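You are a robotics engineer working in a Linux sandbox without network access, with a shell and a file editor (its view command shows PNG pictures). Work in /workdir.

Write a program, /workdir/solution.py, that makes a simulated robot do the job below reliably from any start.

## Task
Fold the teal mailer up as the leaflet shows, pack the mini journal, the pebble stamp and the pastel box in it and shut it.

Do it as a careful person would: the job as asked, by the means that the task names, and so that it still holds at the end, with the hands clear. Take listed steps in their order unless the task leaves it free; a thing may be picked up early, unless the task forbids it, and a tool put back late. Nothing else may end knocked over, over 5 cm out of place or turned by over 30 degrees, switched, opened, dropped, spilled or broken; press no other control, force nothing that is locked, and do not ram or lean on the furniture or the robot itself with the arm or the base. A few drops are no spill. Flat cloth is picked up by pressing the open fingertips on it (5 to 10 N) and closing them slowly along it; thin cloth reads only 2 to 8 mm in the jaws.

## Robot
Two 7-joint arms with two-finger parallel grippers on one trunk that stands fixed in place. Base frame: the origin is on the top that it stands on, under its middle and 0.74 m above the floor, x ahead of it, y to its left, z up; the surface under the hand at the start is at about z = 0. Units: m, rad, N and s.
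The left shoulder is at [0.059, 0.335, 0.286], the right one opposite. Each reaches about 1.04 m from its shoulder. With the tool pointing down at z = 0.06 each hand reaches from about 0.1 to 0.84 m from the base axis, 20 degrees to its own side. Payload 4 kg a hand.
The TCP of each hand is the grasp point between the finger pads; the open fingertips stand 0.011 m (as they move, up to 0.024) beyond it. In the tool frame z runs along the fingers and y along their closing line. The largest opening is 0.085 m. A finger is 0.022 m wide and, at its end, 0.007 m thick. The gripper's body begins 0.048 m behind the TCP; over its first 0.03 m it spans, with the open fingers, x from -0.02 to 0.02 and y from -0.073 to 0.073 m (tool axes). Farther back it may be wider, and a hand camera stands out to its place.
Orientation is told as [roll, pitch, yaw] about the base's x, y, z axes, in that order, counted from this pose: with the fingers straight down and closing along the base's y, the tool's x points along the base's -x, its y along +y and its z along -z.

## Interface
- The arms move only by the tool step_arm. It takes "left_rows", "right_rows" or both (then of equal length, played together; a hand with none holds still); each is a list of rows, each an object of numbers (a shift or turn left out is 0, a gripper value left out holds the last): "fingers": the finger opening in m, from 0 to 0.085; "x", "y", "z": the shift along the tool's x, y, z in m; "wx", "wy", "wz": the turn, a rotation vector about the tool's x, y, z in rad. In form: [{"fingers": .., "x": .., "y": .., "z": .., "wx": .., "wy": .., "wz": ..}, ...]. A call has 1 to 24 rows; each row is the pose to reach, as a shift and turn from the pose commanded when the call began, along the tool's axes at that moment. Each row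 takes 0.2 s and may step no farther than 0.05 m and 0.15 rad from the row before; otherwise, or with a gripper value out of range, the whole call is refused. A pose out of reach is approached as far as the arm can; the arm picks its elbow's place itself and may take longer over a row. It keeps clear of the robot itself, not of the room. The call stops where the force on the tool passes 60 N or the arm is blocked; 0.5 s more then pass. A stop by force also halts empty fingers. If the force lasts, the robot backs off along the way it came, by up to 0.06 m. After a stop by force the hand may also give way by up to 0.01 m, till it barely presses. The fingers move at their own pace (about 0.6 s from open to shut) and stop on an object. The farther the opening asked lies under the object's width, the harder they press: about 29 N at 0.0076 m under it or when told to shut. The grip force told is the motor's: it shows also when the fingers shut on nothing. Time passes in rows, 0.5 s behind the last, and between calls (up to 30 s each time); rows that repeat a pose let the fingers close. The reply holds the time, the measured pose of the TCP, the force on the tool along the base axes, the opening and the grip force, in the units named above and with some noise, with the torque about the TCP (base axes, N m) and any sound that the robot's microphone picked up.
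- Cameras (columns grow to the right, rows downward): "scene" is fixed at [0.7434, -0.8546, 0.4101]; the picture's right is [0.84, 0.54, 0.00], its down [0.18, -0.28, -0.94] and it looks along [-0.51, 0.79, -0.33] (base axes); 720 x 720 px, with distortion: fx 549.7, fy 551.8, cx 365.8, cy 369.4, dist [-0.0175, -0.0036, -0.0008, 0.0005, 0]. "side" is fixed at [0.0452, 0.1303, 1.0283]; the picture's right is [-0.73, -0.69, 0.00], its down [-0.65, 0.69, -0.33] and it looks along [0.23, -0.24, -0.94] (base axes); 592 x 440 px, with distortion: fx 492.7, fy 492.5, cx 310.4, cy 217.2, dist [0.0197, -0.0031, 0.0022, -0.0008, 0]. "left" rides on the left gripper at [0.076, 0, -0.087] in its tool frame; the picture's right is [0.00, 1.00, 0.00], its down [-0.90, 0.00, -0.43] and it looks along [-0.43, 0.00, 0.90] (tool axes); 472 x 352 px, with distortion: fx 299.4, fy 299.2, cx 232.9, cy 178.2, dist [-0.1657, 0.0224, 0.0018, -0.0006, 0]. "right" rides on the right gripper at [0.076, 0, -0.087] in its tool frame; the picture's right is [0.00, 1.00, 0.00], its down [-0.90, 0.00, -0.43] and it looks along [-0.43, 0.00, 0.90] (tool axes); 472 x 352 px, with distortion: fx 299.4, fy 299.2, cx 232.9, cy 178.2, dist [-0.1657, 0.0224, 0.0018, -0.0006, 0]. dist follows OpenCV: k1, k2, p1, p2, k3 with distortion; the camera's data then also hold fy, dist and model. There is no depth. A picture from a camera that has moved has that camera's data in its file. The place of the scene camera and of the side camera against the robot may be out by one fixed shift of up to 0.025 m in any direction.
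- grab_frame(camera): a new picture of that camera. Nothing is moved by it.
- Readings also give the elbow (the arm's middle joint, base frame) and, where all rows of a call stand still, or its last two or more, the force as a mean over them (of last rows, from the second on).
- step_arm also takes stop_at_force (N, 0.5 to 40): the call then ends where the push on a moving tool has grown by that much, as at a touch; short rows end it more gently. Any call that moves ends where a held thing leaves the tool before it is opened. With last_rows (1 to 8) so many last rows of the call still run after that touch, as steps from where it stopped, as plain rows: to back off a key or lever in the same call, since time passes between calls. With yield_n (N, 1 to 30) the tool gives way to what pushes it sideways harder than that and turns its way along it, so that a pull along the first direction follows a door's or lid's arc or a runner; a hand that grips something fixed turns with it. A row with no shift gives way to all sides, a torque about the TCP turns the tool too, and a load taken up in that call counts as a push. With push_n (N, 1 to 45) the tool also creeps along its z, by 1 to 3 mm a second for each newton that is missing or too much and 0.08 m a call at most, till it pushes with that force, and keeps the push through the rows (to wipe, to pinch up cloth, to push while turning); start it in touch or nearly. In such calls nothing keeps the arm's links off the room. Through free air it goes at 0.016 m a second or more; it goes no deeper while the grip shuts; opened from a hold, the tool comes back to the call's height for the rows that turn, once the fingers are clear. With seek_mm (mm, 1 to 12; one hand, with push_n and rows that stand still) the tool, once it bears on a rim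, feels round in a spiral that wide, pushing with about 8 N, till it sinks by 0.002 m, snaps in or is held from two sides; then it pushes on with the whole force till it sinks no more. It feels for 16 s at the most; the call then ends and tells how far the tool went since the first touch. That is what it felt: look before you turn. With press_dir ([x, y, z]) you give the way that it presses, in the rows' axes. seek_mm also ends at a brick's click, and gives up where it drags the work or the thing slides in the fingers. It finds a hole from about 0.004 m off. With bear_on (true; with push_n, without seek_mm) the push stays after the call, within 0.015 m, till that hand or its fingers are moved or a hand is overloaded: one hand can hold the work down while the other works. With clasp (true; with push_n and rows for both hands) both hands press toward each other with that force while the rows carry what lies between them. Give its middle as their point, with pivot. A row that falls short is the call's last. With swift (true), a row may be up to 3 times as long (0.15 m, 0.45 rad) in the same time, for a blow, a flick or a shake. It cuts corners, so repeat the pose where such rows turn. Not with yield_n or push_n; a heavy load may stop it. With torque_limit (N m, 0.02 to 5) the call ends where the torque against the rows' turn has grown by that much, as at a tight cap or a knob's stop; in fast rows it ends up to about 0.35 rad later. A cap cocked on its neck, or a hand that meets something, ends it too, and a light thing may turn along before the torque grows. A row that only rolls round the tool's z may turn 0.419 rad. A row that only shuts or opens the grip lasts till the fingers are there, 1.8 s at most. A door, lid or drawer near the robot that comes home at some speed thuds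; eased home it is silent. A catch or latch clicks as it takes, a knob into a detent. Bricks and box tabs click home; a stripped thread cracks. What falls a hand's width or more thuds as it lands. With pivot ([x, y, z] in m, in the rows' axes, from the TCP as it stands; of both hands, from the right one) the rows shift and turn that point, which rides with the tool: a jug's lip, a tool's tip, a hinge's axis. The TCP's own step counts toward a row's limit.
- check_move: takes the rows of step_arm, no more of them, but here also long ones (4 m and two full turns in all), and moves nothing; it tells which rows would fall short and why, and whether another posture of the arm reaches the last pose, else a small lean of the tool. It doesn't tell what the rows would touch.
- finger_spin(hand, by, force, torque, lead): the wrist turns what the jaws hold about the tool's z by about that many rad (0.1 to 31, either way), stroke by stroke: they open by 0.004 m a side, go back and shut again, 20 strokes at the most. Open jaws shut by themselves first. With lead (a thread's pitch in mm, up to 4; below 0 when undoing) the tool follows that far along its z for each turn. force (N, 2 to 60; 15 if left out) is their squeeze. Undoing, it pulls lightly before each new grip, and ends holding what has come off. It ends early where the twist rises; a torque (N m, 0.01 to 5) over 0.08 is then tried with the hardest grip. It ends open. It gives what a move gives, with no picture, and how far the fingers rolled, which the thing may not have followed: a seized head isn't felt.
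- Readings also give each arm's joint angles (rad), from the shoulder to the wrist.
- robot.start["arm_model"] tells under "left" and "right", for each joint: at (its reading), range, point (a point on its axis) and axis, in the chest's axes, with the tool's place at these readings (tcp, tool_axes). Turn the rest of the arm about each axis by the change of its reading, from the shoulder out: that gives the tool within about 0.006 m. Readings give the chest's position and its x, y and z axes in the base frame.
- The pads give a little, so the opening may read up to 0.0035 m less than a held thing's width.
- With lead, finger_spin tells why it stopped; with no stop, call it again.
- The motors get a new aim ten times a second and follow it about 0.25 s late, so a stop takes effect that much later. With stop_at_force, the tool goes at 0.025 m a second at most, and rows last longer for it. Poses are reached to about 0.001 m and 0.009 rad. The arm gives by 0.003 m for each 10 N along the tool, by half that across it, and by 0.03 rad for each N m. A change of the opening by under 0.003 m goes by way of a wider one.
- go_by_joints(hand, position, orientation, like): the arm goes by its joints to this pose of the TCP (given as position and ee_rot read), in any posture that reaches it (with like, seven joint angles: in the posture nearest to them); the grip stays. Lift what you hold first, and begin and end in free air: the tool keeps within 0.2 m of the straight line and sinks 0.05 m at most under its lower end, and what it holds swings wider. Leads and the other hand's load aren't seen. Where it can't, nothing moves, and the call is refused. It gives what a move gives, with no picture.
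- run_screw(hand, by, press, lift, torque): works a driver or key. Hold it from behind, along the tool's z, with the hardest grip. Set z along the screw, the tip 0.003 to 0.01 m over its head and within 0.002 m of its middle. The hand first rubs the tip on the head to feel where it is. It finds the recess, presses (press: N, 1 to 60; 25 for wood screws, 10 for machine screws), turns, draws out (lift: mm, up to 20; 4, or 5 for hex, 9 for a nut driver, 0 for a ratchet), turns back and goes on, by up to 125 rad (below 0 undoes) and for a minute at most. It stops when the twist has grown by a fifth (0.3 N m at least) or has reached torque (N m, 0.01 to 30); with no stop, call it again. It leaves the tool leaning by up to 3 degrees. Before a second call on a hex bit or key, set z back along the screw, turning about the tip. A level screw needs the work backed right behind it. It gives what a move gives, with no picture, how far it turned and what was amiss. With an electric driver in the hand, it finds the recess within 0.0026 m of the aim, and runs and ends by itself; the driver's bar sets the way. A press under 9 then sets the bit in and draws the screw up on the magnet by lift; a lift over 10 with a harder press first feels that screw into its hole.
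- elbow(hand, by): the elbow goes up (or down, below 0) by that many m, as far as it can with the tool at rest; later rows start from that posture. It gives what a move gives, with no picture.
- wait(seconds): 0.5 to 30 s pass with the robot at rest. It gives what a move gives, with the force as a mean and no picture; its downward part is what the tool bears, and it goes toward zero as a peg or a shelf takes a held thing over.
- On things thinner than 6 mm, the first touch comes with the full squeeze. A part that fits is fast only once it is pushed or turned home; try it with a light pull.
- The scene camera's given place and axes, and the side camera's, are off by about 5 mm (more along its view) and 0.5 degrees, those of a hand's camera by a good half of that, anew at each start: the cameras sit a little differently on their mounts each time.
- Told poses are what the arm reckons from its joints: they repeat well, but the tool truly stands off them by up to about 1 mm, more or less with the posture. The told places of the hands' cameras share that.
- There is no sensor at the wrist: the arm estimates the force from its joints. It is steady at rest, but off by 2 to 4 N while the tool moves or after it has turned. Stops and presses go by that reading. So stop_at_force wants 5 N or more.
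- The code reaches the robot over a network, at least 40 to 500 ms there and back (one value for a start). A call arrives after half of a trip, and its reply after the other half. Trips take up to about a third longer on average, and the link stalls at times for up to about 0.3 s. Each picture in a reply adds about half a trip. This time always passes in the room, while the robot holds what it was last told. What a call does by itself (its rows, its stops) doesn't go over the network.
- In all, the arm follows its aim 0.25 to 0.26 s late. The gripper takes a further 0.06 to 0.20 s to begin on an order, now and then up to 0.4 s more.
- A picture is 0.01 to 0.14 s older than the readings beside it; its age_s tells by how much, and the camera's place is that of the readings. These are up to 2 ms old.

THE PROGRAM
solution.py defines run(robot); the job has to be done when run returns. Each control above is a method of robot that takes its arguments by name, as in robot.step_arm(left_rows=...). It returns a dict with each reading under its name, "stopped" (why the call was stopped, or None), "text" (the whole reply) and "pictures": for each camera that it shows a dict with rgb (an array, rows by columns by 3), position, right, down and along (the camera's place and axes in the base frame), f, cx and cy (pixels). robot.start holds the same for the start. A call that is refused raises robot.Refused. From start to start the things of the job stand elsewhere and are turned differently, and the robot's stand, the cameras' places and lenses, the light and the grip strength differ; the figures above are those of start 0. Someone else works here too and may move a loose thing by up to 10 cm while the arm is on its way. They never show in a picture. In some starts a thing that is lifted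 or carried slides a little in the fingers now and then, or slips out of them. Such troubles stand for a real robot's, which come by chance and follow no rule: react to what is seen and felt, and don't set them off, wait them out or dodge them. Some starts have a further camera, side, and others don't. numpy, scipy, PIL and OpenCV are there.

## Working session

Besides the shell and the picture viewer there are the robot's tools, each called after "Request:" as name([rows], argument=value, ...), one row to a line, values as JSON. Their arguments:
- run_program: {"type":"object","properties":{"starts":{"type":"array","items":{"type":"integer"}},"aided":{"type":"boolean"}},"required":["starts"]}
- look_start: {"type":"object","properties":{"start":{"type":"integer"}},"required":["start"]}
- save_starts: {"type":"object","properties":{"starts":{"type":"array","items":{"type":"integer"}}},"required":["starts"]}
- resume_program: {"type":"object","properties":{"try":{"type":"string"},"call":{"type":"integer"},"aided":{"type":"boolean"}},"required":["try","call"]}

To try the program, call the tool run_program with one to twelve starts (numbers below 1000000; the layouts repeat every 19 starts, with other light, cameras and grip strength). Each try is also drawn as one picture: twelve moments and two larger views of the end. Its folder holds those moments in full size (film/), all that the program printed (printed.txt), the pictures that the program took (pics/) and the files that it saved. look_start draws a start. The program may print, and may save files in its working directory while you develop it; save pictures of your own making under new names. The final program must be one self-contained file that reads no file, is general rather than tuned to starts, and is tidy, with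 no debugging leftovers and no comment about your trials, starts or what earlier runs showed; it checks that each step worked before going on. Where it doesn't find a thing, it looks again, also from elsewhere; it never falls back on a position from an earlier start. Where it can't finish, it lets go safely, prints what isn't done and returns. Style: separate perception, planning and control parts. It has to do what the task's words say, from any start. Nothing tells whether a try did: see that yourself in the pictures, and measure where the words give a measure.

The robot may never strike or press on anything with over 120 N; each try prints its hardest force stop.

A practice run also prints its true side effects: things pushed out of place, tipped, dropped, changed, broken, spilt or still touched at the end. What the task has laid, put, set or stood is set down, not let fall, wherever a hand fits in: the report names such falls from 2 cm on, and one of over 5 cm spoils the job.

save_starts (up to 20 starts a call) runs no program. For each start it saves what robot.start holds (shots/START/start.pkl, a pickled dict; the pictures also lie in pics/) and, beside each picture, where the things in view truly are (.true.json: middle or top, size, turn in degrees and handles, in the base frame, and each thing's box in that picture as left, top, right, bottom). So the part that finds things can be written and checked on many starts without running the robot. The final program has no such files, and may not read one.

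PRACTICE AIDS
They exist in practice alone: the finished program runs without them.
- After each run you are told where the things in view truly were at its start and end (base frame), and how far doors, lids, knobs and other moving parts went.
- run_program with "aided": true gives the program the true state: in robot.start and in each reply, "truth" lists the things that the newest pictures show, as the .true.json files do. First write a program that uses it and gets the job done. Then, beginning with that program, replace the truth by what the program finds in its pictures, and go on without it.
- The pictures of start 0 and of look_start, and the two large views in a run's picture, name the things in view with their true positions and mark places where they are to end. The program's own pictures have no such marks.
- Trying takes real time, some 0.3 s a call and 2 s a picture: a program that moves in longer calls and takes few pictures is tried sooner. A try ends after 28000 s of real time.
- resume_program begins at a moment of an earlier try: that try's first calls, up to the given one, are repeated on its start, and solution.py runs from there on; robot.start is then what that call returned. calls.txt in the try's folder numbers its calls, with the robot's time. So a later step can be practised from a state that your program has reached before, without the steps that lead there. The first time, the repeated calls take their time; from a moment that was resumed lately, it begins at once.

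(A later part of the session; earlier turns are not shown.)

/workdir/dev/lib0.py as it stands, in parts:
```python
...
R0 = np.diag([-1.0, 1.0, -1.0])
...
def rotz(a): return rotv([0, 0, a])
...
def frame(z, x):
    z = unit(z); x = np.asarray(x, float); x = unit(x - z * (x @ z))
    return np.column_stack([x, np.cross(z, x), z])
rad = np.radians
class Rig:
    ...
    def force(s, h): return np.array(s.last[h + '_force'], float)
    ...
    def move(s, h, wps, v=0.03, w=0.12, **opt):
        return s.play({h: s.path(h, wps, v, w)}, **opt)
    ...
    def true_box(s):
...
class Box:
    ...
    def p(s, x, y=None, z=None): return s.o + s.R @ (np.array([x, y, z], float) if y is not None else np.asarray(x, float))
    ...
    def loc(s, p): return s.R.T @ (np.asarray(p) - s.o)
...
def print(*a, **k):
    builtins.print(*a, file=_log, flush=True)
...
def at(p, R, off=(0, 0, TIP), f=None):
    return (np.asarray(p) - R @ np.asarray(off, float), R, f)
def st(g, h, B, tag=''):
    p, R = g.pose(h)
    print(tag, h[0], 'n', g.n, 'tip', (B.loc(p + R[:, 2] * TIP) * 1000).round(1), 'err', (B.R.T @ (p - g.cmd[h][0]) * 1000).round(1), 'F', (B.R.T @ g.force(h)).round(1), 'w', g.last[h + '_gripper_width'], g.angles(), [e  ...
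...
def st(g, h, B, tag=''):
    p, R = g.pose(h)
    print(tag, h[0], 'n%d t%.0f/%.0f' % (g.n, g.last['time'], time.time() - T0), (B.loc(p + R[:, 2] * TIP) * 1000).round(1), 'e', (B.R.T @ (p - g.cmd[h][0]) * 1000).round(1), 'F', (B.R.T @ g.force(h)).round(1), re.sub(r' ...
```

```bash
cd /workdir/dev
cat > e9.py <<'E'
def run(robot):
    g = Rig(robot); B = g.true_box(); h = 'left'
    def test(tag, loc, R, o, depth, moves, f):
        B = g.true_box(); c = B.p(loc[0], loc[1], 0.003); R = B.R @ R
        g.move(h, [at(c + [0, 0, 0.06], R, o, f), at(c + [0, 0, 0.006], R, o)], v=0.045, w=0.14)
        c[2] -= depth
        g.move(h, [at(c, R, o)], v=0.005); st(g, h, B, tag)
        for d, a, v in moves:
            B = g.true_box(); c0 = B.loc(c)
            c = c + B.d([*d, 0]); R = rotz(rad(a)) @ R
            g.move(h, [at(c, R, o)], v=v, w=v * 5); B2 = g.true_box()
            print('   ', d, a, v, '->', B.loc(B2.p(c0))[:2] - c0[:2], round(np.degrees(B2.th - B.th), 1), (B.R.T @ g.force(h)).round(1))
        g.move(h, [at(c + [0, 0, 0.05], R, o)])
    V = frame([0, 0, -1], [-1, 0, 0])
    test('flat', (0, 0.02), V, (0, 0, 0.011), 0.012, [((0, 0.04), 0, 0.012), ((0, -0.04), 0, 0.003), ((0, 0), 15, 0.005)], 0.085)
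    T = frame([0, np.sin(rad(30)), -np.cos(rad(30))], [0, -1, 0])
    T = frame([0, -np.sin(rad(30)), -np.cos(rad(30))], [0, -1, 0])
    test('edge', (0, 0.04), T, (-0.011, 0, 0.0205), 0.006, [((0, 0.04), 0, 0.012), ((0, -0.04), 0, 0.012)], 0.053)
    test('slot', (0, 0.0915), T, (-0.011, 0, 0.0205), 0.006, [((0, 0.04), 0, 0.012), ((0, -0.04), 0, 0.012), ((0.04, 0), 0, 0.012), ((0, 0), 20, 0.012), ((0, 0), -20, 0.012)], 0.053)
E
cat lib0.py e9.py > ../solution.py
```

```text
(no output)
```

Request:
run_program(starts=[0], aided=true)

```text
start 0: the program ran to its end; ended at 34 s after 19 calls; force stops 0; side effects: none; picture: runs/010_start0/film.png
truly, at the start (base frame, m): teal mailer middle [0.308, -0.208, 0.002], turned 67.0 degrees; mini journal middle [0.22, 0.233, 0.015], turned 69.0 degrees; teal mailer inside top [0.304, -0.207, 0.003], turned 67.0 degrees; pebble stamp middle [0.317, 0.19, 0.016], turned 60.0 degrees; pastel box middle [0.404, 0.144, 0.015], turned 68.0 degrees; teal mailer right front ear middle [0.434, -0.131, 0.002], turned to -0.0 degrees (shut 90.0, open 0.0); narrow walnut board middle [0.307, 0.192, 0.003], turned 65.0 degrees; teal mailer front wall middle [0.389, -0.242, 0.002], turned to 0.0 degrees (shut 90.0, open 0.0); teal mailer right inner wall middle [0.385, -0.025, 0.002], turned to 0.0 degrees (shut 90.0, open 0.0); teal mailer right outer wall middle [0.358, -0.088, 0.002], turned to -0.0 degrees (shut 90.0, open 0.0); teal mailer right wall top middle [0.372, -0.056, 0.002], turned to 0.0 degrees (shut 90.0, open 0.0); teal mailer right back ear middle [0.274, -0.064, 0.002], turned to 0.0 degrees (shut 90.0, open 0.0); teal mailer left front ear middle [0.342, -0.353, 0.002], turned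 to -0.0 degrees (shut 90.0, open 0.0); teal mailer back wall middle [0.227, -0.174, 0.002], turned to -0.0 degrees (shut 90.0, open 0.0); teal mailer left outer wall middle [0.258, -0.328, 0.002], turned to -0.0 degrees (shut 90.0, open 0.0); teal mailer left wall top middle [0.244, -0.361, 0.002], turned to 0.0 degrees (shut 90.0, open 0.0)
truly, at the end (base frame, m): teal mailer middle [0.308, -0.208, 0.002], turned 67.0 degrees; mini journal middle [0.22, 0.233, 0.015], turned 69.0 degrees; teal mailer inside top [0.304, -0.207, 0.003], turned 67.0 degrees; pebble stamp middle [0.317, 0.19, 0.016], turned 60.0 degrees; pastel box middle [0.404, 0.144, 0.015], turned 68.0 degrees; teal mailer right inner wall middle [0.385, -0.025, 0.002], turned to 0.0 degrees (shut 90.0, open 0.0); teal mailer right wall top middle [0.372, -0.056, 0.002], turned to 0.0 degrees (shut 90.0, open 0.0); teal mailer right outer wall middle [0.358, -0.088, 0.002], turned to -0.0 degrees (shut 90.0, open 0.0); teal mailer right front ear middle [0.434, -0.131, 0.002], turned to -0.0 degrees (shut 90.0, open 0.0); teal mailer right back ear middle [0.274, -0.064, 0.002], turned to 0.0 degrees (shut 90.0, open 0.0); teal mailer front wall middle [0.389, -0.242, 0.002], turned to 0.0 degrees (shut 90.0, open 0.0); teal mailer right lid wing middle [0.189, -0.039, 0.002], turned to 0.0 degrees (shut 90.0, open 0.0); teal mailer back wall middle [0.227, -0.174, 0.002], turned to -0.0 degrees (shut 90.0, open 0.0); narrow walnut board middle [0.307, 0.192, 0.003], turned 65.0 degrees; teal mailer lid middle [0.147, -0.141, 0.002], turned to -0.0 degrees (shut 90.0, open 0.0); teal mailer left front ear middle [0.342, -0.353, 0.002], turned to -0.0 degrees (shut 90.0, open 0.0)
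truly, parts that move: teal mailer right front ear turns from 90 (shut) to 0 (open) degrees: -0 at the start, -0 to -0 on the way, -0 at the end; teal mailer front wall turns from 90 (shut) to 0 (open) degrees: 0 at the start, 0 to 0 on the way, 0 at the end; teal mailer right inner wall turns from 90 (shut) to 0 (open) degrees: 0 at the start, 0 to 0 on the way, 0 at the end; teal mailer right outer wall turns from 90 (shut) to 0 (open) degrees: -0 at the start, -0 to -0 on the way, -0 at the end; teal mailer right wall top turns from 90 (shut) to 0 (open) degrees: 0 at the start, 0 to 0 on the way, 0 at the end; teal mailer right back ear turns from 90 (shut) to 0 (open) degrees: 0 at the start, 0 to 0 on the way, 0 at the end; teal mailer left front ear turns from 90 (shut) to 0 (open) degrees: -0 at the start, -0 to -0 on the way, -0 at the end; teal mailer back wall turns from 90 (shut) to 0 (open) degrees: -0 at the start, -0 to -0 on the way, -0 at the end
```

```bash
/workdir/dev/lg 1
```

```text
22:55:18
== runs/010_start0
 !! off left [0.054 0.0943 0.0967] 0.108 ['left hand out of reach, approached as far as the arm can: row 8 (row 8: the arm would meet the other arm; short by 0.03 m and 0.035 rad)', "left joints allow a turn about the tool's z of: [0.524, -2.443]"]
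 !! off left [0.0541 0.0949 0.0967] 0.108 ["left joints allow a turn about the tool's z of: [0.0, -6.283]"]
flat l n2 t5/6 [ 13.2 128.4 74.2] e [ 13.3 108.5 96.7] F [ 0.6 -1.2 -0.3] | [0.308, -0.208, 0.002] 67.0 tilt 0
 !! off left [0.0501 0.0957 0.0968] 0.108 ["left joints allow a turn about the tool's z of: [1.396, -6.283]"]
 (0, 0.04) 0 0.012 -> [0. 0.] 0.0 [1.3 1.3 0.4]
 !! off left [0.0542 0.0947 0.0967] 0.108 ["left joints allow a turn about the tool's z of: [0.0, -6.283]"]
 (0, -0.04) 0 0.003 -> [ 0. -0.] 0.0 [-0.7 -0.3 -0.3]
 !! off left [0.0547 0.095 0.0968] 0.103 ["left joints allow a turn about the tool's z of: [0.175, -6.109]"]
 (0, 0) 15 0.005 -> [0. 0.] 0.0 [-0.7 -2.6 -0.1]
 !! off left [0.0547 0.0947 0.0645] 0.101 ['left hand out of reach, approached as far as the arm can: row 1 (row 1: the arm would meet the other arm; short by 0.007 m and 0.0 rad)', "left joints allow a turn about the tool's z of: [1.222, 0.0]"]
 !! off left [0.0522 0.0958 0.0645] 0.105 ["left joints allow a turn about the tool's z of: [2.793, -5.236]"]
 !! off left [0.0523 0.0952 0.0649] 0.102 ["left joints allow a turn about the tool's z of: [2.793, -5.236]"]
edge l n8 t18/20 [ 12.7 136.5 64. ] e [ 11.5 108. 64.9] F [ 0.1 -1.9 2.9] | [0.308, -0.208, 0.002] 67.0 tilt 0
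 !! off left [0.048 0.0966 0.0649] 0.105 ["left joints allow a turn about the tool's z of: [2.793, -5.411]"]
 (0, 0.04) 0 0.012 -> [0. 0.] 0.0 [ 0.1 -2.5 2.4]
 !! off left [0.0516 0.095 0.0643] 0.101 ["left joints allow a turn about the tool's z of: [2.793, -5.236]"]
 (0, -0.04) 0 0.012 -> [ 0. -0.] 0.0 [ 0.1 -2.6 1.8]
 !! off left [0.052 0.0958 0.0648] 0.102 ["left joints allow a turn about the tool's z of: [2.793, -5.236]"]
 !! off left [0.0471 0.097 0.0645] 0.103 ["left joints allow a turn about the tool's z of: [2.793, -5.411]"]
 !! off left [0.0472 0.097 0.0639] 0.103 ["left joints allow a turn about the tool's z of: [2.793, -5.411]"]
slot l n13 t25/28 [ 7.4 187.7 63. ] e [ 6.1 107.7 63.9] F [ 0.9 -2. 2.1] | [0.308, -0.208, 0.002] 67.0 tilt 0
 !! off left [0.0432 0.0985 0.0644] 0.103 ["left joints allow a turn about the tool's z of: [2.793, -5.585]"]
 (0, 0.04) 0 0.012 -> [-0. 0.] 0.0 [-0.2 -2.9 2.9]
 !! off left [0.0475 0.0971 0.0643] 0.103 ["left joints allow a turn about the tool's z of: [2.793, -5.411]"]
 (0, -0.04) 0 0.012 -> [-0. 0.] 0.0 [-0.7 -0.5 1.9]
 !! off left [0.0492 0.1011 0.0642] 0.102 ["left joints allow a turn about the tool's z of: [2.618, -5.411]"]
 (0.04, 0) 0 0.012 -> [-0. 0.] 0.0 [ 0.3 -1.9 2.2]
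 !! off left [0.0487 0.1012 0.0645] 0.103 ["left joints allow a turn about the tool's z of: [3.142, -5.236]"]
 (0, 0) 20 0.012 -> [0. 0.] 0.0 [ 1.6 -1.8 3.9]
 !! off left [0.0487 0.1016 0.0648] 0.107 ["left joints allow a turn about the tool's z of: [2.618, -5.411]"]
 (0, 0) -20 0.012 -> [0. 0.] 0.0 [-0.2 -1.8 2. ]
 !! off left [0.0484 0.1017 0.0653] 0.108 ["left joints allow a turn about the tool's z of: [2.618, -5.236]"]
```

```bash
cd /workdir; ls; ls dev runs
```

```text
dev
pics
runs
shots
solution.py
start0
tmp
dev:
arm.py
e1.py
e2.py
e3.py
e4.py
e5.py
e6.py
e7.py
e8.py
e9.py
lg
lib0.py
mont.py
ut.py

runs:
002_start0
003_start0
004_start0
004_start19
004_start38
005_start0
006_start0
007_start0
008_start0
009_start0
009_start9
010_start0
```

```bash
cd /workdir/dev; cat lib0.py; echo ------; cat e9.py; echo -----; cat e6.py; echo ----; cat arm.py
```

```text
import numpy as np, cv2, pickle, time
from scipy.spatial.transform import Rotation as Rot
R0 = np.diag([-1.0, 1.0, -1.0])
UP = np.array([0, 0, 1.0])
def unit(v):
    v = np.asarray(v, float); return v / np.linalg.norm(v)
def rotv(v): return Rot.from_rotvec(np.asarray(v, float)).as_matrix()
def rotz(a): return rotv([0, 0, a])
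def logr(R): return Rot.from_matrix(R).as_rotvec()
def frame(z, x):
    z = unit(z); x = np.asarray(x, float); x = unit(x - z * (x @ z))
    return np.column_stack([x, np.cross(z, x), z])
rad = np.radians
class Rig:
    def __init__(s, robot):
        s.robot = robot; s.last = robot.start; s.n = 0
        s.cmd = {h: s.pose(h) for h in ('left', 'right')}
        s.truth = {}
        s.note(robot.start)
    def note(s, r):
        t = r.get('truth')
        if t:
            for x in (t['things'] if isinstance(t, dict) else t): s.truth[x['name']] = dict(x, t=r.get('time'))
    def pose(s, h):
        return (np.array(s.last[h + '_position'], float), Rot.from_euler('xyz', s.last[h + '_ee_rot']).as_matrix() @ R0)
    def force(s, h): return np.array(s.last[h + '_force'], float)
    def play(s, tracks, **opt):
        """tracks: hand -> list of (p, R, fingers or None), one per row"""
        n = max(len(t) for t in tracks.values())
        tracks = {h: t + [t[-1]] * (n - len(t)) for h, t in tracks.items()}
        for i in range(0, n, 24):
            args = {}
            for h, t in tracks.items():
                p0, Rc = s.cmd[h]; rows = []
                for p, R, f in t[i:i + 24]:
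                    d = Rc.T @ (p - p0); w = logr(Rc.T @ R)
                    row = dict(zip(('x', 'y', 'z', 'wx', 'wy', 'wz'), map(float, [*d, *w])))
                    if f is not None: row['fingers'] = float(f)
                    rows.append(row)
                args[h + '_rows'] = rows
            r = s.robot.step_arm(**args, **opt); s.last = r; s.n += 1; s.note(r)
            for h, t in tracks.items():
                s.cmd[h] = t[min(i + 23, n - 1)][:2]
            if r['stopped'] or 'push_n' in opt or 'yield_n' in opt:
                for h in tracks: s.cmd[h] = s.pose(h)
            for h in tracks:
                e = s.pose(h)[0] - s.cmd[h][0]; a = np.linalg.norm(logr(s.pose(h)[1].T @ s.cmd[h][1]))
                if np.linalg.norm(e) > 0.025 or a > 0.1: print('  !! off', h, e.round(4), round(a, 3), extra(r))
            if r['stopped']:
                print('  stopped:', r['stopped']); return r
        return r
    def path(s, h, wps, v=0.03, w=0.12, start=None):
        p, R = start or s.cmd[h]; out = []
        for wp in wps:
            q, Q = np.asarray(wp[0], float), wp[1]; f = wp[2] if len(wp) > 2 else None
            dw = logr(R.T @ Q)
            n = int(max(1, np.ceil(np.linalg.norm(q - p) / v - 1e-6), np.ceil(np.linalg.norm(dw) / w)))
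            out += [(p + (q - p) * k / n, R @ rotv(dw * k / n), f) for k in range(1, n + 1)]
            p, R = q, Q
        return out
    def move(s, h, wps, v=0.03, w=0.12, **opt):
        return s.play({h: s.path(h, wps, v, w)}, **opt)
    def grab(s, cam, name=None):
        r = s.robot.grab_frame(camera=cam); s.note(r); s.n += 1
        pic = r['pictures'][cam]
        if name: pickle.dump(dict(pic=pic, truth=r.get('truth'), r={k: v for k, v in r.items() if k != 'pictures'}), open(name + '.pkl', 'wb'))
        return pic
    def angles(s):
        t = max(x['t'] or 0 for x in s.truth.values())
        m = s.truth.get('teal mailer')
        return ' '.join('%s=%.1f%s' % (''.join(w[0] for w in k.split()[2:]), x['now'], '' if x['t'] == t else '?') for k, x in sorted(s.truth.items()) if 'now' in x) + ' | %s %s tilt %s' % (m['centre'], m['yaw'], m.get('tilt'))
    def true_box(s):
        T = s.truth; m = T['teal mailer']; c = np.array(m['centre'][:2])
        P = {'front wall': (0.0565, 0), 'back wall': (-0.0565, 0), 'right outer wall': (0, 0.0982), 'left outer wall': (0, -0.0982)}
        num = 0
        for k, q in P.items():
            x = T.get('teal mailer ' + k)
            if x and x['t'] == m['t']:
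                d = np.array(x['pivot'][:2]) - c; num += complex(*d) * complex(*q).conjugate()
        return Box(c[0], c[1], np.angle(num))
class Box:
    def __init__(s, x, y, th): s.o = np.array([x, y, 0.0]); s.th = th; s.R = rotz(th)
    def p(s, x, y=None, z=None): return s.o + s.R @ (np.array([x, y, z], float) if y is not None else np.asarray(x, float))
    def d(s, v): return s.R @ np.asarray(v, float)
    def loc(s, p): return s.R.T @ (np.asarray(p) - s.o)
    def fr(s, z, x): return s.R @ frame(z, x)
def extra(r):
    return [l for l in r['text'].split('\n') if not l.startswith(('left_', 'right_', 'chest', 'time'))]
import builtins
_log = open('log.txt', 'w')
def print(*a, **k):
    builtins.print(*a, file=_log, flush=True)
np.set_printoptions(suppress=True, precision=4, linewidth=200)
TIP = 0.0245
def at(p, R, off=(0, 0, TIP), f=None):
    return (np.asarray(p) - R @ np.asarray(off, float), R, f)
def st(g, h, B, tag=''):
    p, R = g.pose(h)
    print(tag, h[0], 'n', g.n, 'tip', (B.loc(p + R[:, 2] * TIP) * 1000).round(1), 'err', (B.R.T @ (p - g.cmd[h][0]) * 1000).round(1), 'F', (B.R.T @ g.force(h)).round(1), 'w', g.last[h + '_gripper_width'], g.angles(), [e for e in extra(g.last) if 'allow' not in e and 'stops so far' not in e])
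import os, re
T0 = time.time()
def start_no():
    m = re.search(r'start(\d+)', os.getcwd()); return int(m.group(1)) if m else -1
def st(g, h, B, tag=''):
    p, R = g.pose(h)
    print(tag, h[0], 'n%d t%.0f/%.0f' % (g.n, g.last['time'], time.time() - T0), (B.loc(p + R[:, 2] * TIP) * 1000).round(1), 'e', (B.R.T @ (p - g.cmd[h][0]) * 1000).round(1), 'F', (B.R.T @ g.force(h)).round(1), re.sub(r' ?[a-z]+=-?0\.[0-4]\??', '', g.angles()), *[e for e in extra(g.last) if 'allow' not in e and 'stops so far' not in e])
------
def run(robot):
    g = Rig(robot); B = g.true_box(); h = 'left'
    def test(tag, loc, R, o, depth, moves, f):
        B = g.true_box(); c = B.p(loc[0], loc[1], 0.003); R = B.R @ R
        g.move(h, [at(c + [0, 0, 0.06], R, o, f), at(c + [0, 0, 0.006], R, o)], v=0.045, w=0.14)
        c[2] -= depth
        g.move(h, [at(c, R, o)], v=0.005); st(g, h, B, tag)
        for d, a, v in moves:
            B = g.true_box(); c0 = B.loc(c)
            c = c + B.d([*d, 0]); R = rotz(rad(a)) @ R
            g.move(h, [at(c, R, o)], v=v, w=v * 5); B2 = g.true_box()
            print('   ', d, a, v, '->', B.loc(B2.p(c0))[:2] - c0[:2], round(np.degrees(B2.th - B.th), 1), (B.R.T @ g.force(h)).round(1))
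        g.move(h, [at(c + [0, 0, 0.05], R, o)])
    V = frame([0, 0, -1], [-1, 0, 0])
    test('flat', (0, 0.02), V, (0, 0, 0.011), 0.012, [((0, 0.04), 0, 0.012), ((0, -0.04), 0, 0.003), ((0, 0), 15, 0.005)], 0.085)
    T = frame([0, np.sin(rad(30)), -np.cos(rad(30))], [0, -1, 0])
    T = frame([0, -np.sin(rad(30)), -np.cos(rad(30))], [0, -1, 0])
    test('edge', (0, 0.04), T, (-0.011, 0, 0.0205), 0.006, [((0, 0.04), 0, 0.012), ((0, -0.04), 0, 0.012)], 0.053)
    test('slot', (0, 0.0915), T, (-0.011, 0, 0.0205), 0.006, [((0, 0.04), 0, 0.012), ((0, -0.04), 0, 0.012), ((0.04, 0), 0, 0.012), ((0, 0), 20, 0.012), ((0, 0), -20, 0.012)], 0.053)
-----
def run(robot):
    g = Rig(robot); B = g.true_box()
    ang = lambda k: g.truth['teal mailer ' + k]['now']
    RL = B.fr([0.45, 0, -1], [-1, 0, 0])
    RR = B.fr([0, 0, -1], [-1, 0, 0]); turn = np.pi; off = (-0.011, 0, TIP); f = 0
    Y = -0.04
    g.play({'right': g.path('right', [at(B.p(0.2, Y, 0.15), RR @ rotz(turn / 2), f=0), at(B.p(0.126, Y, 0.005), RR @ rotz(turn), off)], 0.045, 0.14), 'left': g.path('left', [at(B.p(-0.05, 0.02, 0.15), RL), at(B.p(-0.05, 0.02, 0.01), RL, (0.011, 0, 0.011))], 0.025)})
    RR = RR @ rotz(turn)
    g.move('left', [at(B.p(-0.05, 0.02, -0.017), RL, (0.011, 0, 0.011))], v=0.008); st(g, 'left', B)
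    def pol(a, r, n=0.0015, tilt=0, off=off): return at(B.p(0.0565 + r * np.cos(rad(a)) + n * np.sin(rad(a)), Y, 0.0015 + r * np.sin(rad(a)) - n * np.cos(rad(a))), rotv(B.d([0, rad(tilt), 0])) @ RR, off)
    d = 0.009
    g.move('right', [pol(0, 0.069, 0.003), pol(0, 0.063 - d, 0.0025 + d / 4)], v=0.008)
    g.move('right', [pol(a, 0.063 - d, 0.003) for a in np.linspace(0, 55, 9)[1:]]); st(g, 'right', B, 55)
    g.move('right', [pol(45, 0.078, tilt=10), pol(15, 0.078, tilt=20)], v=0.015); st(g, 'right', B, 'rel')
    if ang('front wall') < 15: return
    g.move('right', [pol(10, 0.065, tilt=25), pol(25, 0.05, tilt=35)], v=0.015)
    def push(a, r=0.05):
        t = np.interp(a, [60, 150], [40, 5]); return pol(a, r, tilt=t)
    for top, hold in ((145, 0), (160, 0), (170, 0), (170, 4), (178, 0), (186, 0)):
        g.move('right', [push(b) for b in np.linspace(60, top, 8)], v=0.02)
        if hold: g.last = robot.wait(seconds=hold); g.note(g.last)
        st(g, 'right', B, top)
        g.move('right', [push(b) for b in np.linspace(top, 60, 6)], v=0.03, w=0.14); st(g, 'right', B, 'rel')
    g.move('right', [pol(55, 0.1, tilt=20), pol(110, 0.08), pol(140, 0.06)])
    o2 = (0.011, 0, TIP)
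    for low in (60, 40, 20):
        g.move('right', [pol(b, 0.05, -0.0015, 0, o2) for b in np.linspace(100, low, 6)], v=0.02); st(g, 'right', B, low)
        g.move('right', [pol(b, 0.05, -0.0015, 0, o2) for b in np.linspace(low, 100, 5)], v=0.02); st(g, 'right', B, 'rel')
----
import numpy as np
from scipy.spatial.transform import Rotation as Rot
def rotv(v): return Rot.from_rotvec(np.asarray(v,float)).as_matrix()
def logr(R): return Rot.from_matrix(R).as_rotvec()
class Arm:
    def __init__(s,m,chest):
        s.at=np.array(m['at']); s.lo,s.hi=np.array(m['range']).T; s.pt=np.array(m['point'])+chest; s.ax=np.array(m['axis']); s.ax/=np.linalg.norm(s.ax,axis=1)[:,None]
        s.tcp=np.array(m['tcp'])+chest; s.R=Rot.from_matrix(np.array(m['tool_axes']).T).as_matrix()
    def fk(s,q):
        R=np.eye(3);t=np.zeros(3);P=[];A=[]
        Q=Rot.from_rotvec(s.ax*(q-s.at)[:,None]).as_matrix()
        for i in range(7):
            P.append(R@s.pt[i]+t);A.append(R@s.ax[i])
            t=t+R@(s.pt[i]-Q[i]@s.pt[i]);R=R@Q[i]
        return R@s.tcp+t,R@s.R,np.array(P),np.array(A)
    def ik(s,q,p,R,n=6):
        q=np.array(q,float)
        for _ in range(n):
            x,Q,P,A=s.fk(q); e=np.r_[p-x,logr(R@Q.T)]
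            J=np.vstack([np.cross(A,x-P).T,A.T]); q+=J.T@np.linalg.solve(J@J.T+1e-5*np.eye(6),e)
        return q
```

```bash
cd /workdir/dev; python3 - <<'E'
s=open('e9.py').read()
s=s.replace("    V = frame([0, 0, -1], [-1, 0, 0])\n","    g.move('right',[([0.4,-0.55,0.3],R0)],v=0.045)\n    V = frame([0, 0, -1], [-1, 0, 0])\n")
open('e9.py','w').write(s)
E
cat lib0.py e9.py > ../solution.py
```

```text
(no output)
```

Request:
run_program(starts=[0], aided=true)

```text
start 0: the program ran to its end; ended at 36 s after 20 calls; force stops 0; side effects: none; picture: runs/011_start0/film.png
truly, at the start (base frame, m): teal mailer middle [0.308, -0.208, 0.002], turned 67.0 degrees; mini journal middle [0.22, 0.233, 0.015], turned 69.0 degrees; teal mailer inside top [0.304, -0.207, 0.003], turned 67.0 degrees; pebble stamp middle [0.317, 0.19, 0.016], turned 60.0 degrees; pastel box middle [0.404, 0.144, 0.015], turned 68.0 degrees; teal mailer right front ear middle [0.434, -0.131, 0.002], turned to -0.0 degrees (shut 90.0, open 0.0); narrow walnut board middle [0.307, 0.192, 0.003], turned 65.0 degrees; teal mailer front wall middle [0.389, -0.242, 0.002], turned to 0.0 degrees (shut 90.0, open 0.0); teal mailer right inner wall middle [0.385, -0.025, 0.002], turned to 0.0 degrees (shut 90.0, open 0.0); teal mailer right outer wall middle [0.358, -0.088, 0.002], turned to -0.0 degrees (shut 90.0, open 0.0); teal mailer right wall top middle [0.372, -0.056, 0.002], turned to 0.0 degrees (shut 90.0, open 0.0); teal mailer right back ear middle [0.274, -0.064, 0.002], turned to 0.0 degrees (shut 90.0, open 0.0); teal mailer left front ear middle [0.342, -0.353, 0.002], turned to -0.0 degrees (shut 90.0, open 0.0); teal mailer back wall middle [0.227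, -0.174, 0.002], turned to -0.0 degrees (shut 90.0, open 0.0); teal mailer left outer wall middle [0.258, -0.328, 0.002], turned to -0.0 degrees (shut 90.0, open 0.0); teal mailer left wall top middle [0.244, -0.361, 0.002], turned to 0.0 degrees (shut 90.0, open 0.0)
truly, at the end (base frame, m): teal mailer middle [0.337, -0.219, 0.002], turned 69.0 degrees; mini journal middle [0.22, 0.233, 0.015], turned 69.0 degrees; teal mailer inside top [0.333, -0.218, 0.003], turned 69.0 degrees; pebble stamp middle [0.317, 0.19, 0.016], turned 60.0 degrees; pastel box middle [0.404, 0.144, 0.015], turned 68.0 degrees; teal mailer right outer wall middle [0.383, -0.097, 0.002], turned to 0.0 degrees (shut 90.0, open 0.0); teal mailer right wall top middle [0.395, -0.065, 0.002], turned to 0.0 degrees (shut 90.0, open 0.0); teal mailer right front ear middle [0.46, -0.137, 0.002], turned to 0.4 degrees (shut 90.0, open 0.0); teal mailer right back ear middle [0.298, -0.076, 0.002], turned to 0.6 degrees (shut 90.0, open 0.0); teal mailer right inner wall middle [0.407, -0.033, 0.002], turned to 0.0 degrees (shut 90.0, open 0.0); teal mailer front wall middle [0.419, -0.25, 0.002], turned to 0.3 degrees (shut 90.0, open 0.0); teal mailer back wall middle [0.254, -0.188, 0.002], turned to 0.0 degrees (shut 90.0, open 0.0); teal mailer right lid wing middle [0.212, -0.054, 0.002], turned to 0.3 degrees (shut 90.0, open 0.0); teal mailer lid middle [0.174, -0.158, 0.002], turned to -0.0 degrees (shut 90.0, open 0.0); teal mailer left outer wall middle [0.291, -0.341, 0.002], turned to 0.0 degrees (shut 90.0, open 0.0); teal mailer left front ear middle [0.376, -0.362, 0.002], turned to 0.1 degrees (shut 90.0, open 0.0)
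truly, parts that move: teal mailer right front ear turns from 90 (shut) to 0 (open) degrees: -0 at the start, -0 to 0.4 on the way, 0.4 at the end; teal mailer front wall turns from 90 (shut) to 0 (open) degrees: 0 at the start, 0 to 0.3 on the way, 0.3 at the end; teal mailer right inner wall turns from 90 (shut) to 0 (open) degrees: 0 at the start, 0 to 0 on the way, 0 at the end; teal mailer right outer wall turns from 90 (shut) to 0 (open) degrees: -0 at the start, -0 to 0.3 on the way, 0 at the end; teal mailer right wall top turns from 90 (shut) to 0 (open) degrees: 0 at the start, 0 to 0 on the way, 0 at the end; teal mailer right back ear turns from 90 (shut) to 0 (open) degrees: 0 at the start, 0 to 0.6 on the way, 0.6 at the end; teal mailer left front ear turns from 90 (shut) to 0 (open) degrees: -0 at the start, -0 to 0.1 on the way, 0.1 at the end; teal mailer back wall turns from 90 (shut) to 0 (open) degrees: -0 at the start, -0 to -0 on the way, 0 at the end
```

View /workdir/start0/pics/000_scene.png

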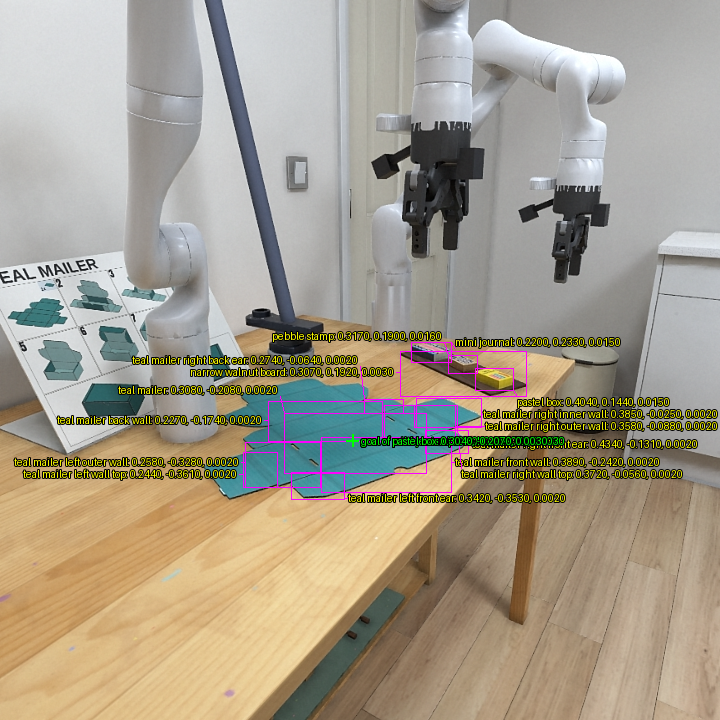

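View /workdir/start0/pics/000_side.png

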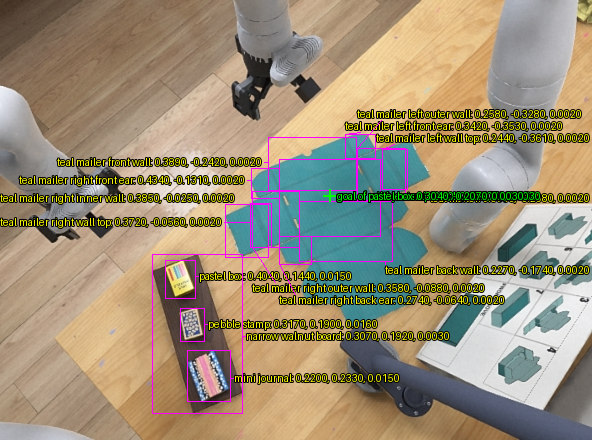

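```bash
cd /workdir; dev/lg 1; cat shots/0/pics/000_side.true.json | python3 -c "
import json,sys
d=json.load(sys.stdin)
for t in (d['things'] if isinstance(d,dict) else d)[:8]: print(t)
print([k for k in d] if isinstance(d,dict) else '')"
```

```text
22:57:30
== runs/011_start0
flat l n3 t8/8 [ 0.1 19.1 -10.9] e [-0. -0.8 11.6] F [-4.4 4.8 18.3] | [0.308, -0.209, 0.002] 67.0 tilt 0
 (0, 0.04) 0 0.012 -> [0.0009 0.0178] 0.7 [ 1.1 -6.2 13.1]
 (0, -0.04) 0 0.003 -> [ 0.0019 -0.0122] -0.3 [-0.5 6.2 16.7]
 (0, 0) 15 0.005 -> [-0.0023 -0.003 ] 1.0 [ 4.4 3. 14.5]
 stopped: stopped in row 2 (left hand): the held thing left the tool; the commanded pose is now the measured one
edge l n9 t21/32 [-0.5 30.4 4.4] e [-0.4 1.8 5.4] F [-2.5 0.5 17.9] rbe=0.6 | [0.309, -0.206, 0.002] 69.0 tilt 0
 (0, 0.04) 0 0.012 -> [0.0014 0.0232] 0.4 [ 0.2 -8.6 16. ]
 (0, -0.04) 0 0.012 -> [ 0.0027 -0.0236] 0.0 [ 0.6 5.3 17.2]
 stopped: stopped in row 2 (left hand): the held thing left the tool; the commanded pose is now the measured one
slot l n14 t28/42 [-0.1 79.4 3.1] e [-0.1 -0.6 4. ] F [-0.8 -0.3 15. ] rbe=0.6 | [0.312, -0.209, 0.002] 69.0 tilt 0
 (0, 0.04) 0 0.012 -> [0.0004 0.0368] 0.2 [ 1.5 -7.6 12.3]
 (0, -0.04) 0 0.012 -> [ 0.002 -0.029] 0.4 [ 0.4 3.4 14.4]
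 (0.04, 0) 0 0.012 -> [ 0.0199 -0.0056] -2.6 [-4.7 -2.2 13.4]
 (0, 0) 20 0.012 -> [ 0.0023 -0.0018] 4.1 [-2.7 -0.6 16.9]
 stopped: stopped in row 4 (left hand): the held thing left the tool; the commanded pose is now the measured one
 (0, 0) -20 0.012 -> [0.0011 0.0002] -1.5 [-1.7 -2.3 4. ]
{'name': 'teal mailer', 'centre': [0.308, -0.208, 0.002], 'size': [0.196, 0.113, 0.003], 'yaw': 67.0, 'tilt': 0, 'foot_top_z': [0.0, 0.003], 'box': [279, 159, 380, 236]}
{'name': 'mini journal', 'centre': [0.22, 0.233, 0.015], 'size': [0.055, 0.078, 0.018], 'yaw': 69.0, 'tilt': 0, 'foot_top_z': [0.006, 0.024], 'box': [187, 350, 230, 401]}
{'name': 'teal mailer inside', 'top': [0.304, -0.207, 0.003], 'size': [0.152, 0.086], 'yaw': 67.0}
{'name': 'pebble stamp', 'centre': [0.317, 0.19, 0.016], 'size': [0.036, 0.056, 0.019], 'yaw': 60.0, 'tilt': 0, 'foot_top_z': [0.006, 0.025], 'box': [180, 308, 204, 341]}
{'name': 'pastel box', 'centre': [0.404, 0.144, 0.015], 'size': [0.04, 0.066, 0.018], 'yaw': 68.0, 'tilt': 0, 'foot_top_z': [0.006, 0.024], 'box': [165, 260, 195, 298]}
{'name': 'teal mailer right front ear', 'centre': [0.434, -0.131, 0.002], 'handles': [[0.438, -0.112, 0.002]], 'moves': 'turns', 'axis': [0.92, -0.39, 0.0], 'pivot': [0.427, -0.155, 0.002], 'now': -0.0, 'shut_open': [90.0, 0.0], 'box': [251, 168, 279, 198]}
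{'name': 'narrow walnut board', 'centre': [0.307, 0.192, 0.003], 'size': [0.1, 0.3, 0.006], 'yaw': 65.0, 'tilt': 0, 'foot_top_z': [0.0, 0.006], 'box': [152, 254, 242, 413]}
{'name': 'teal mailer front wall', 'centre': [0.389, -0.242, 0.002], 'moves': 'turns', 'axis': [-0.39, -0.92, 0.0], 'pivot': [0.36, -0.23, 0.002], 'now': 0.0, 'shut_open': [90.0, 0.0], 'box': [268, 137, 356, 190]}
['time_s', 'things']
```

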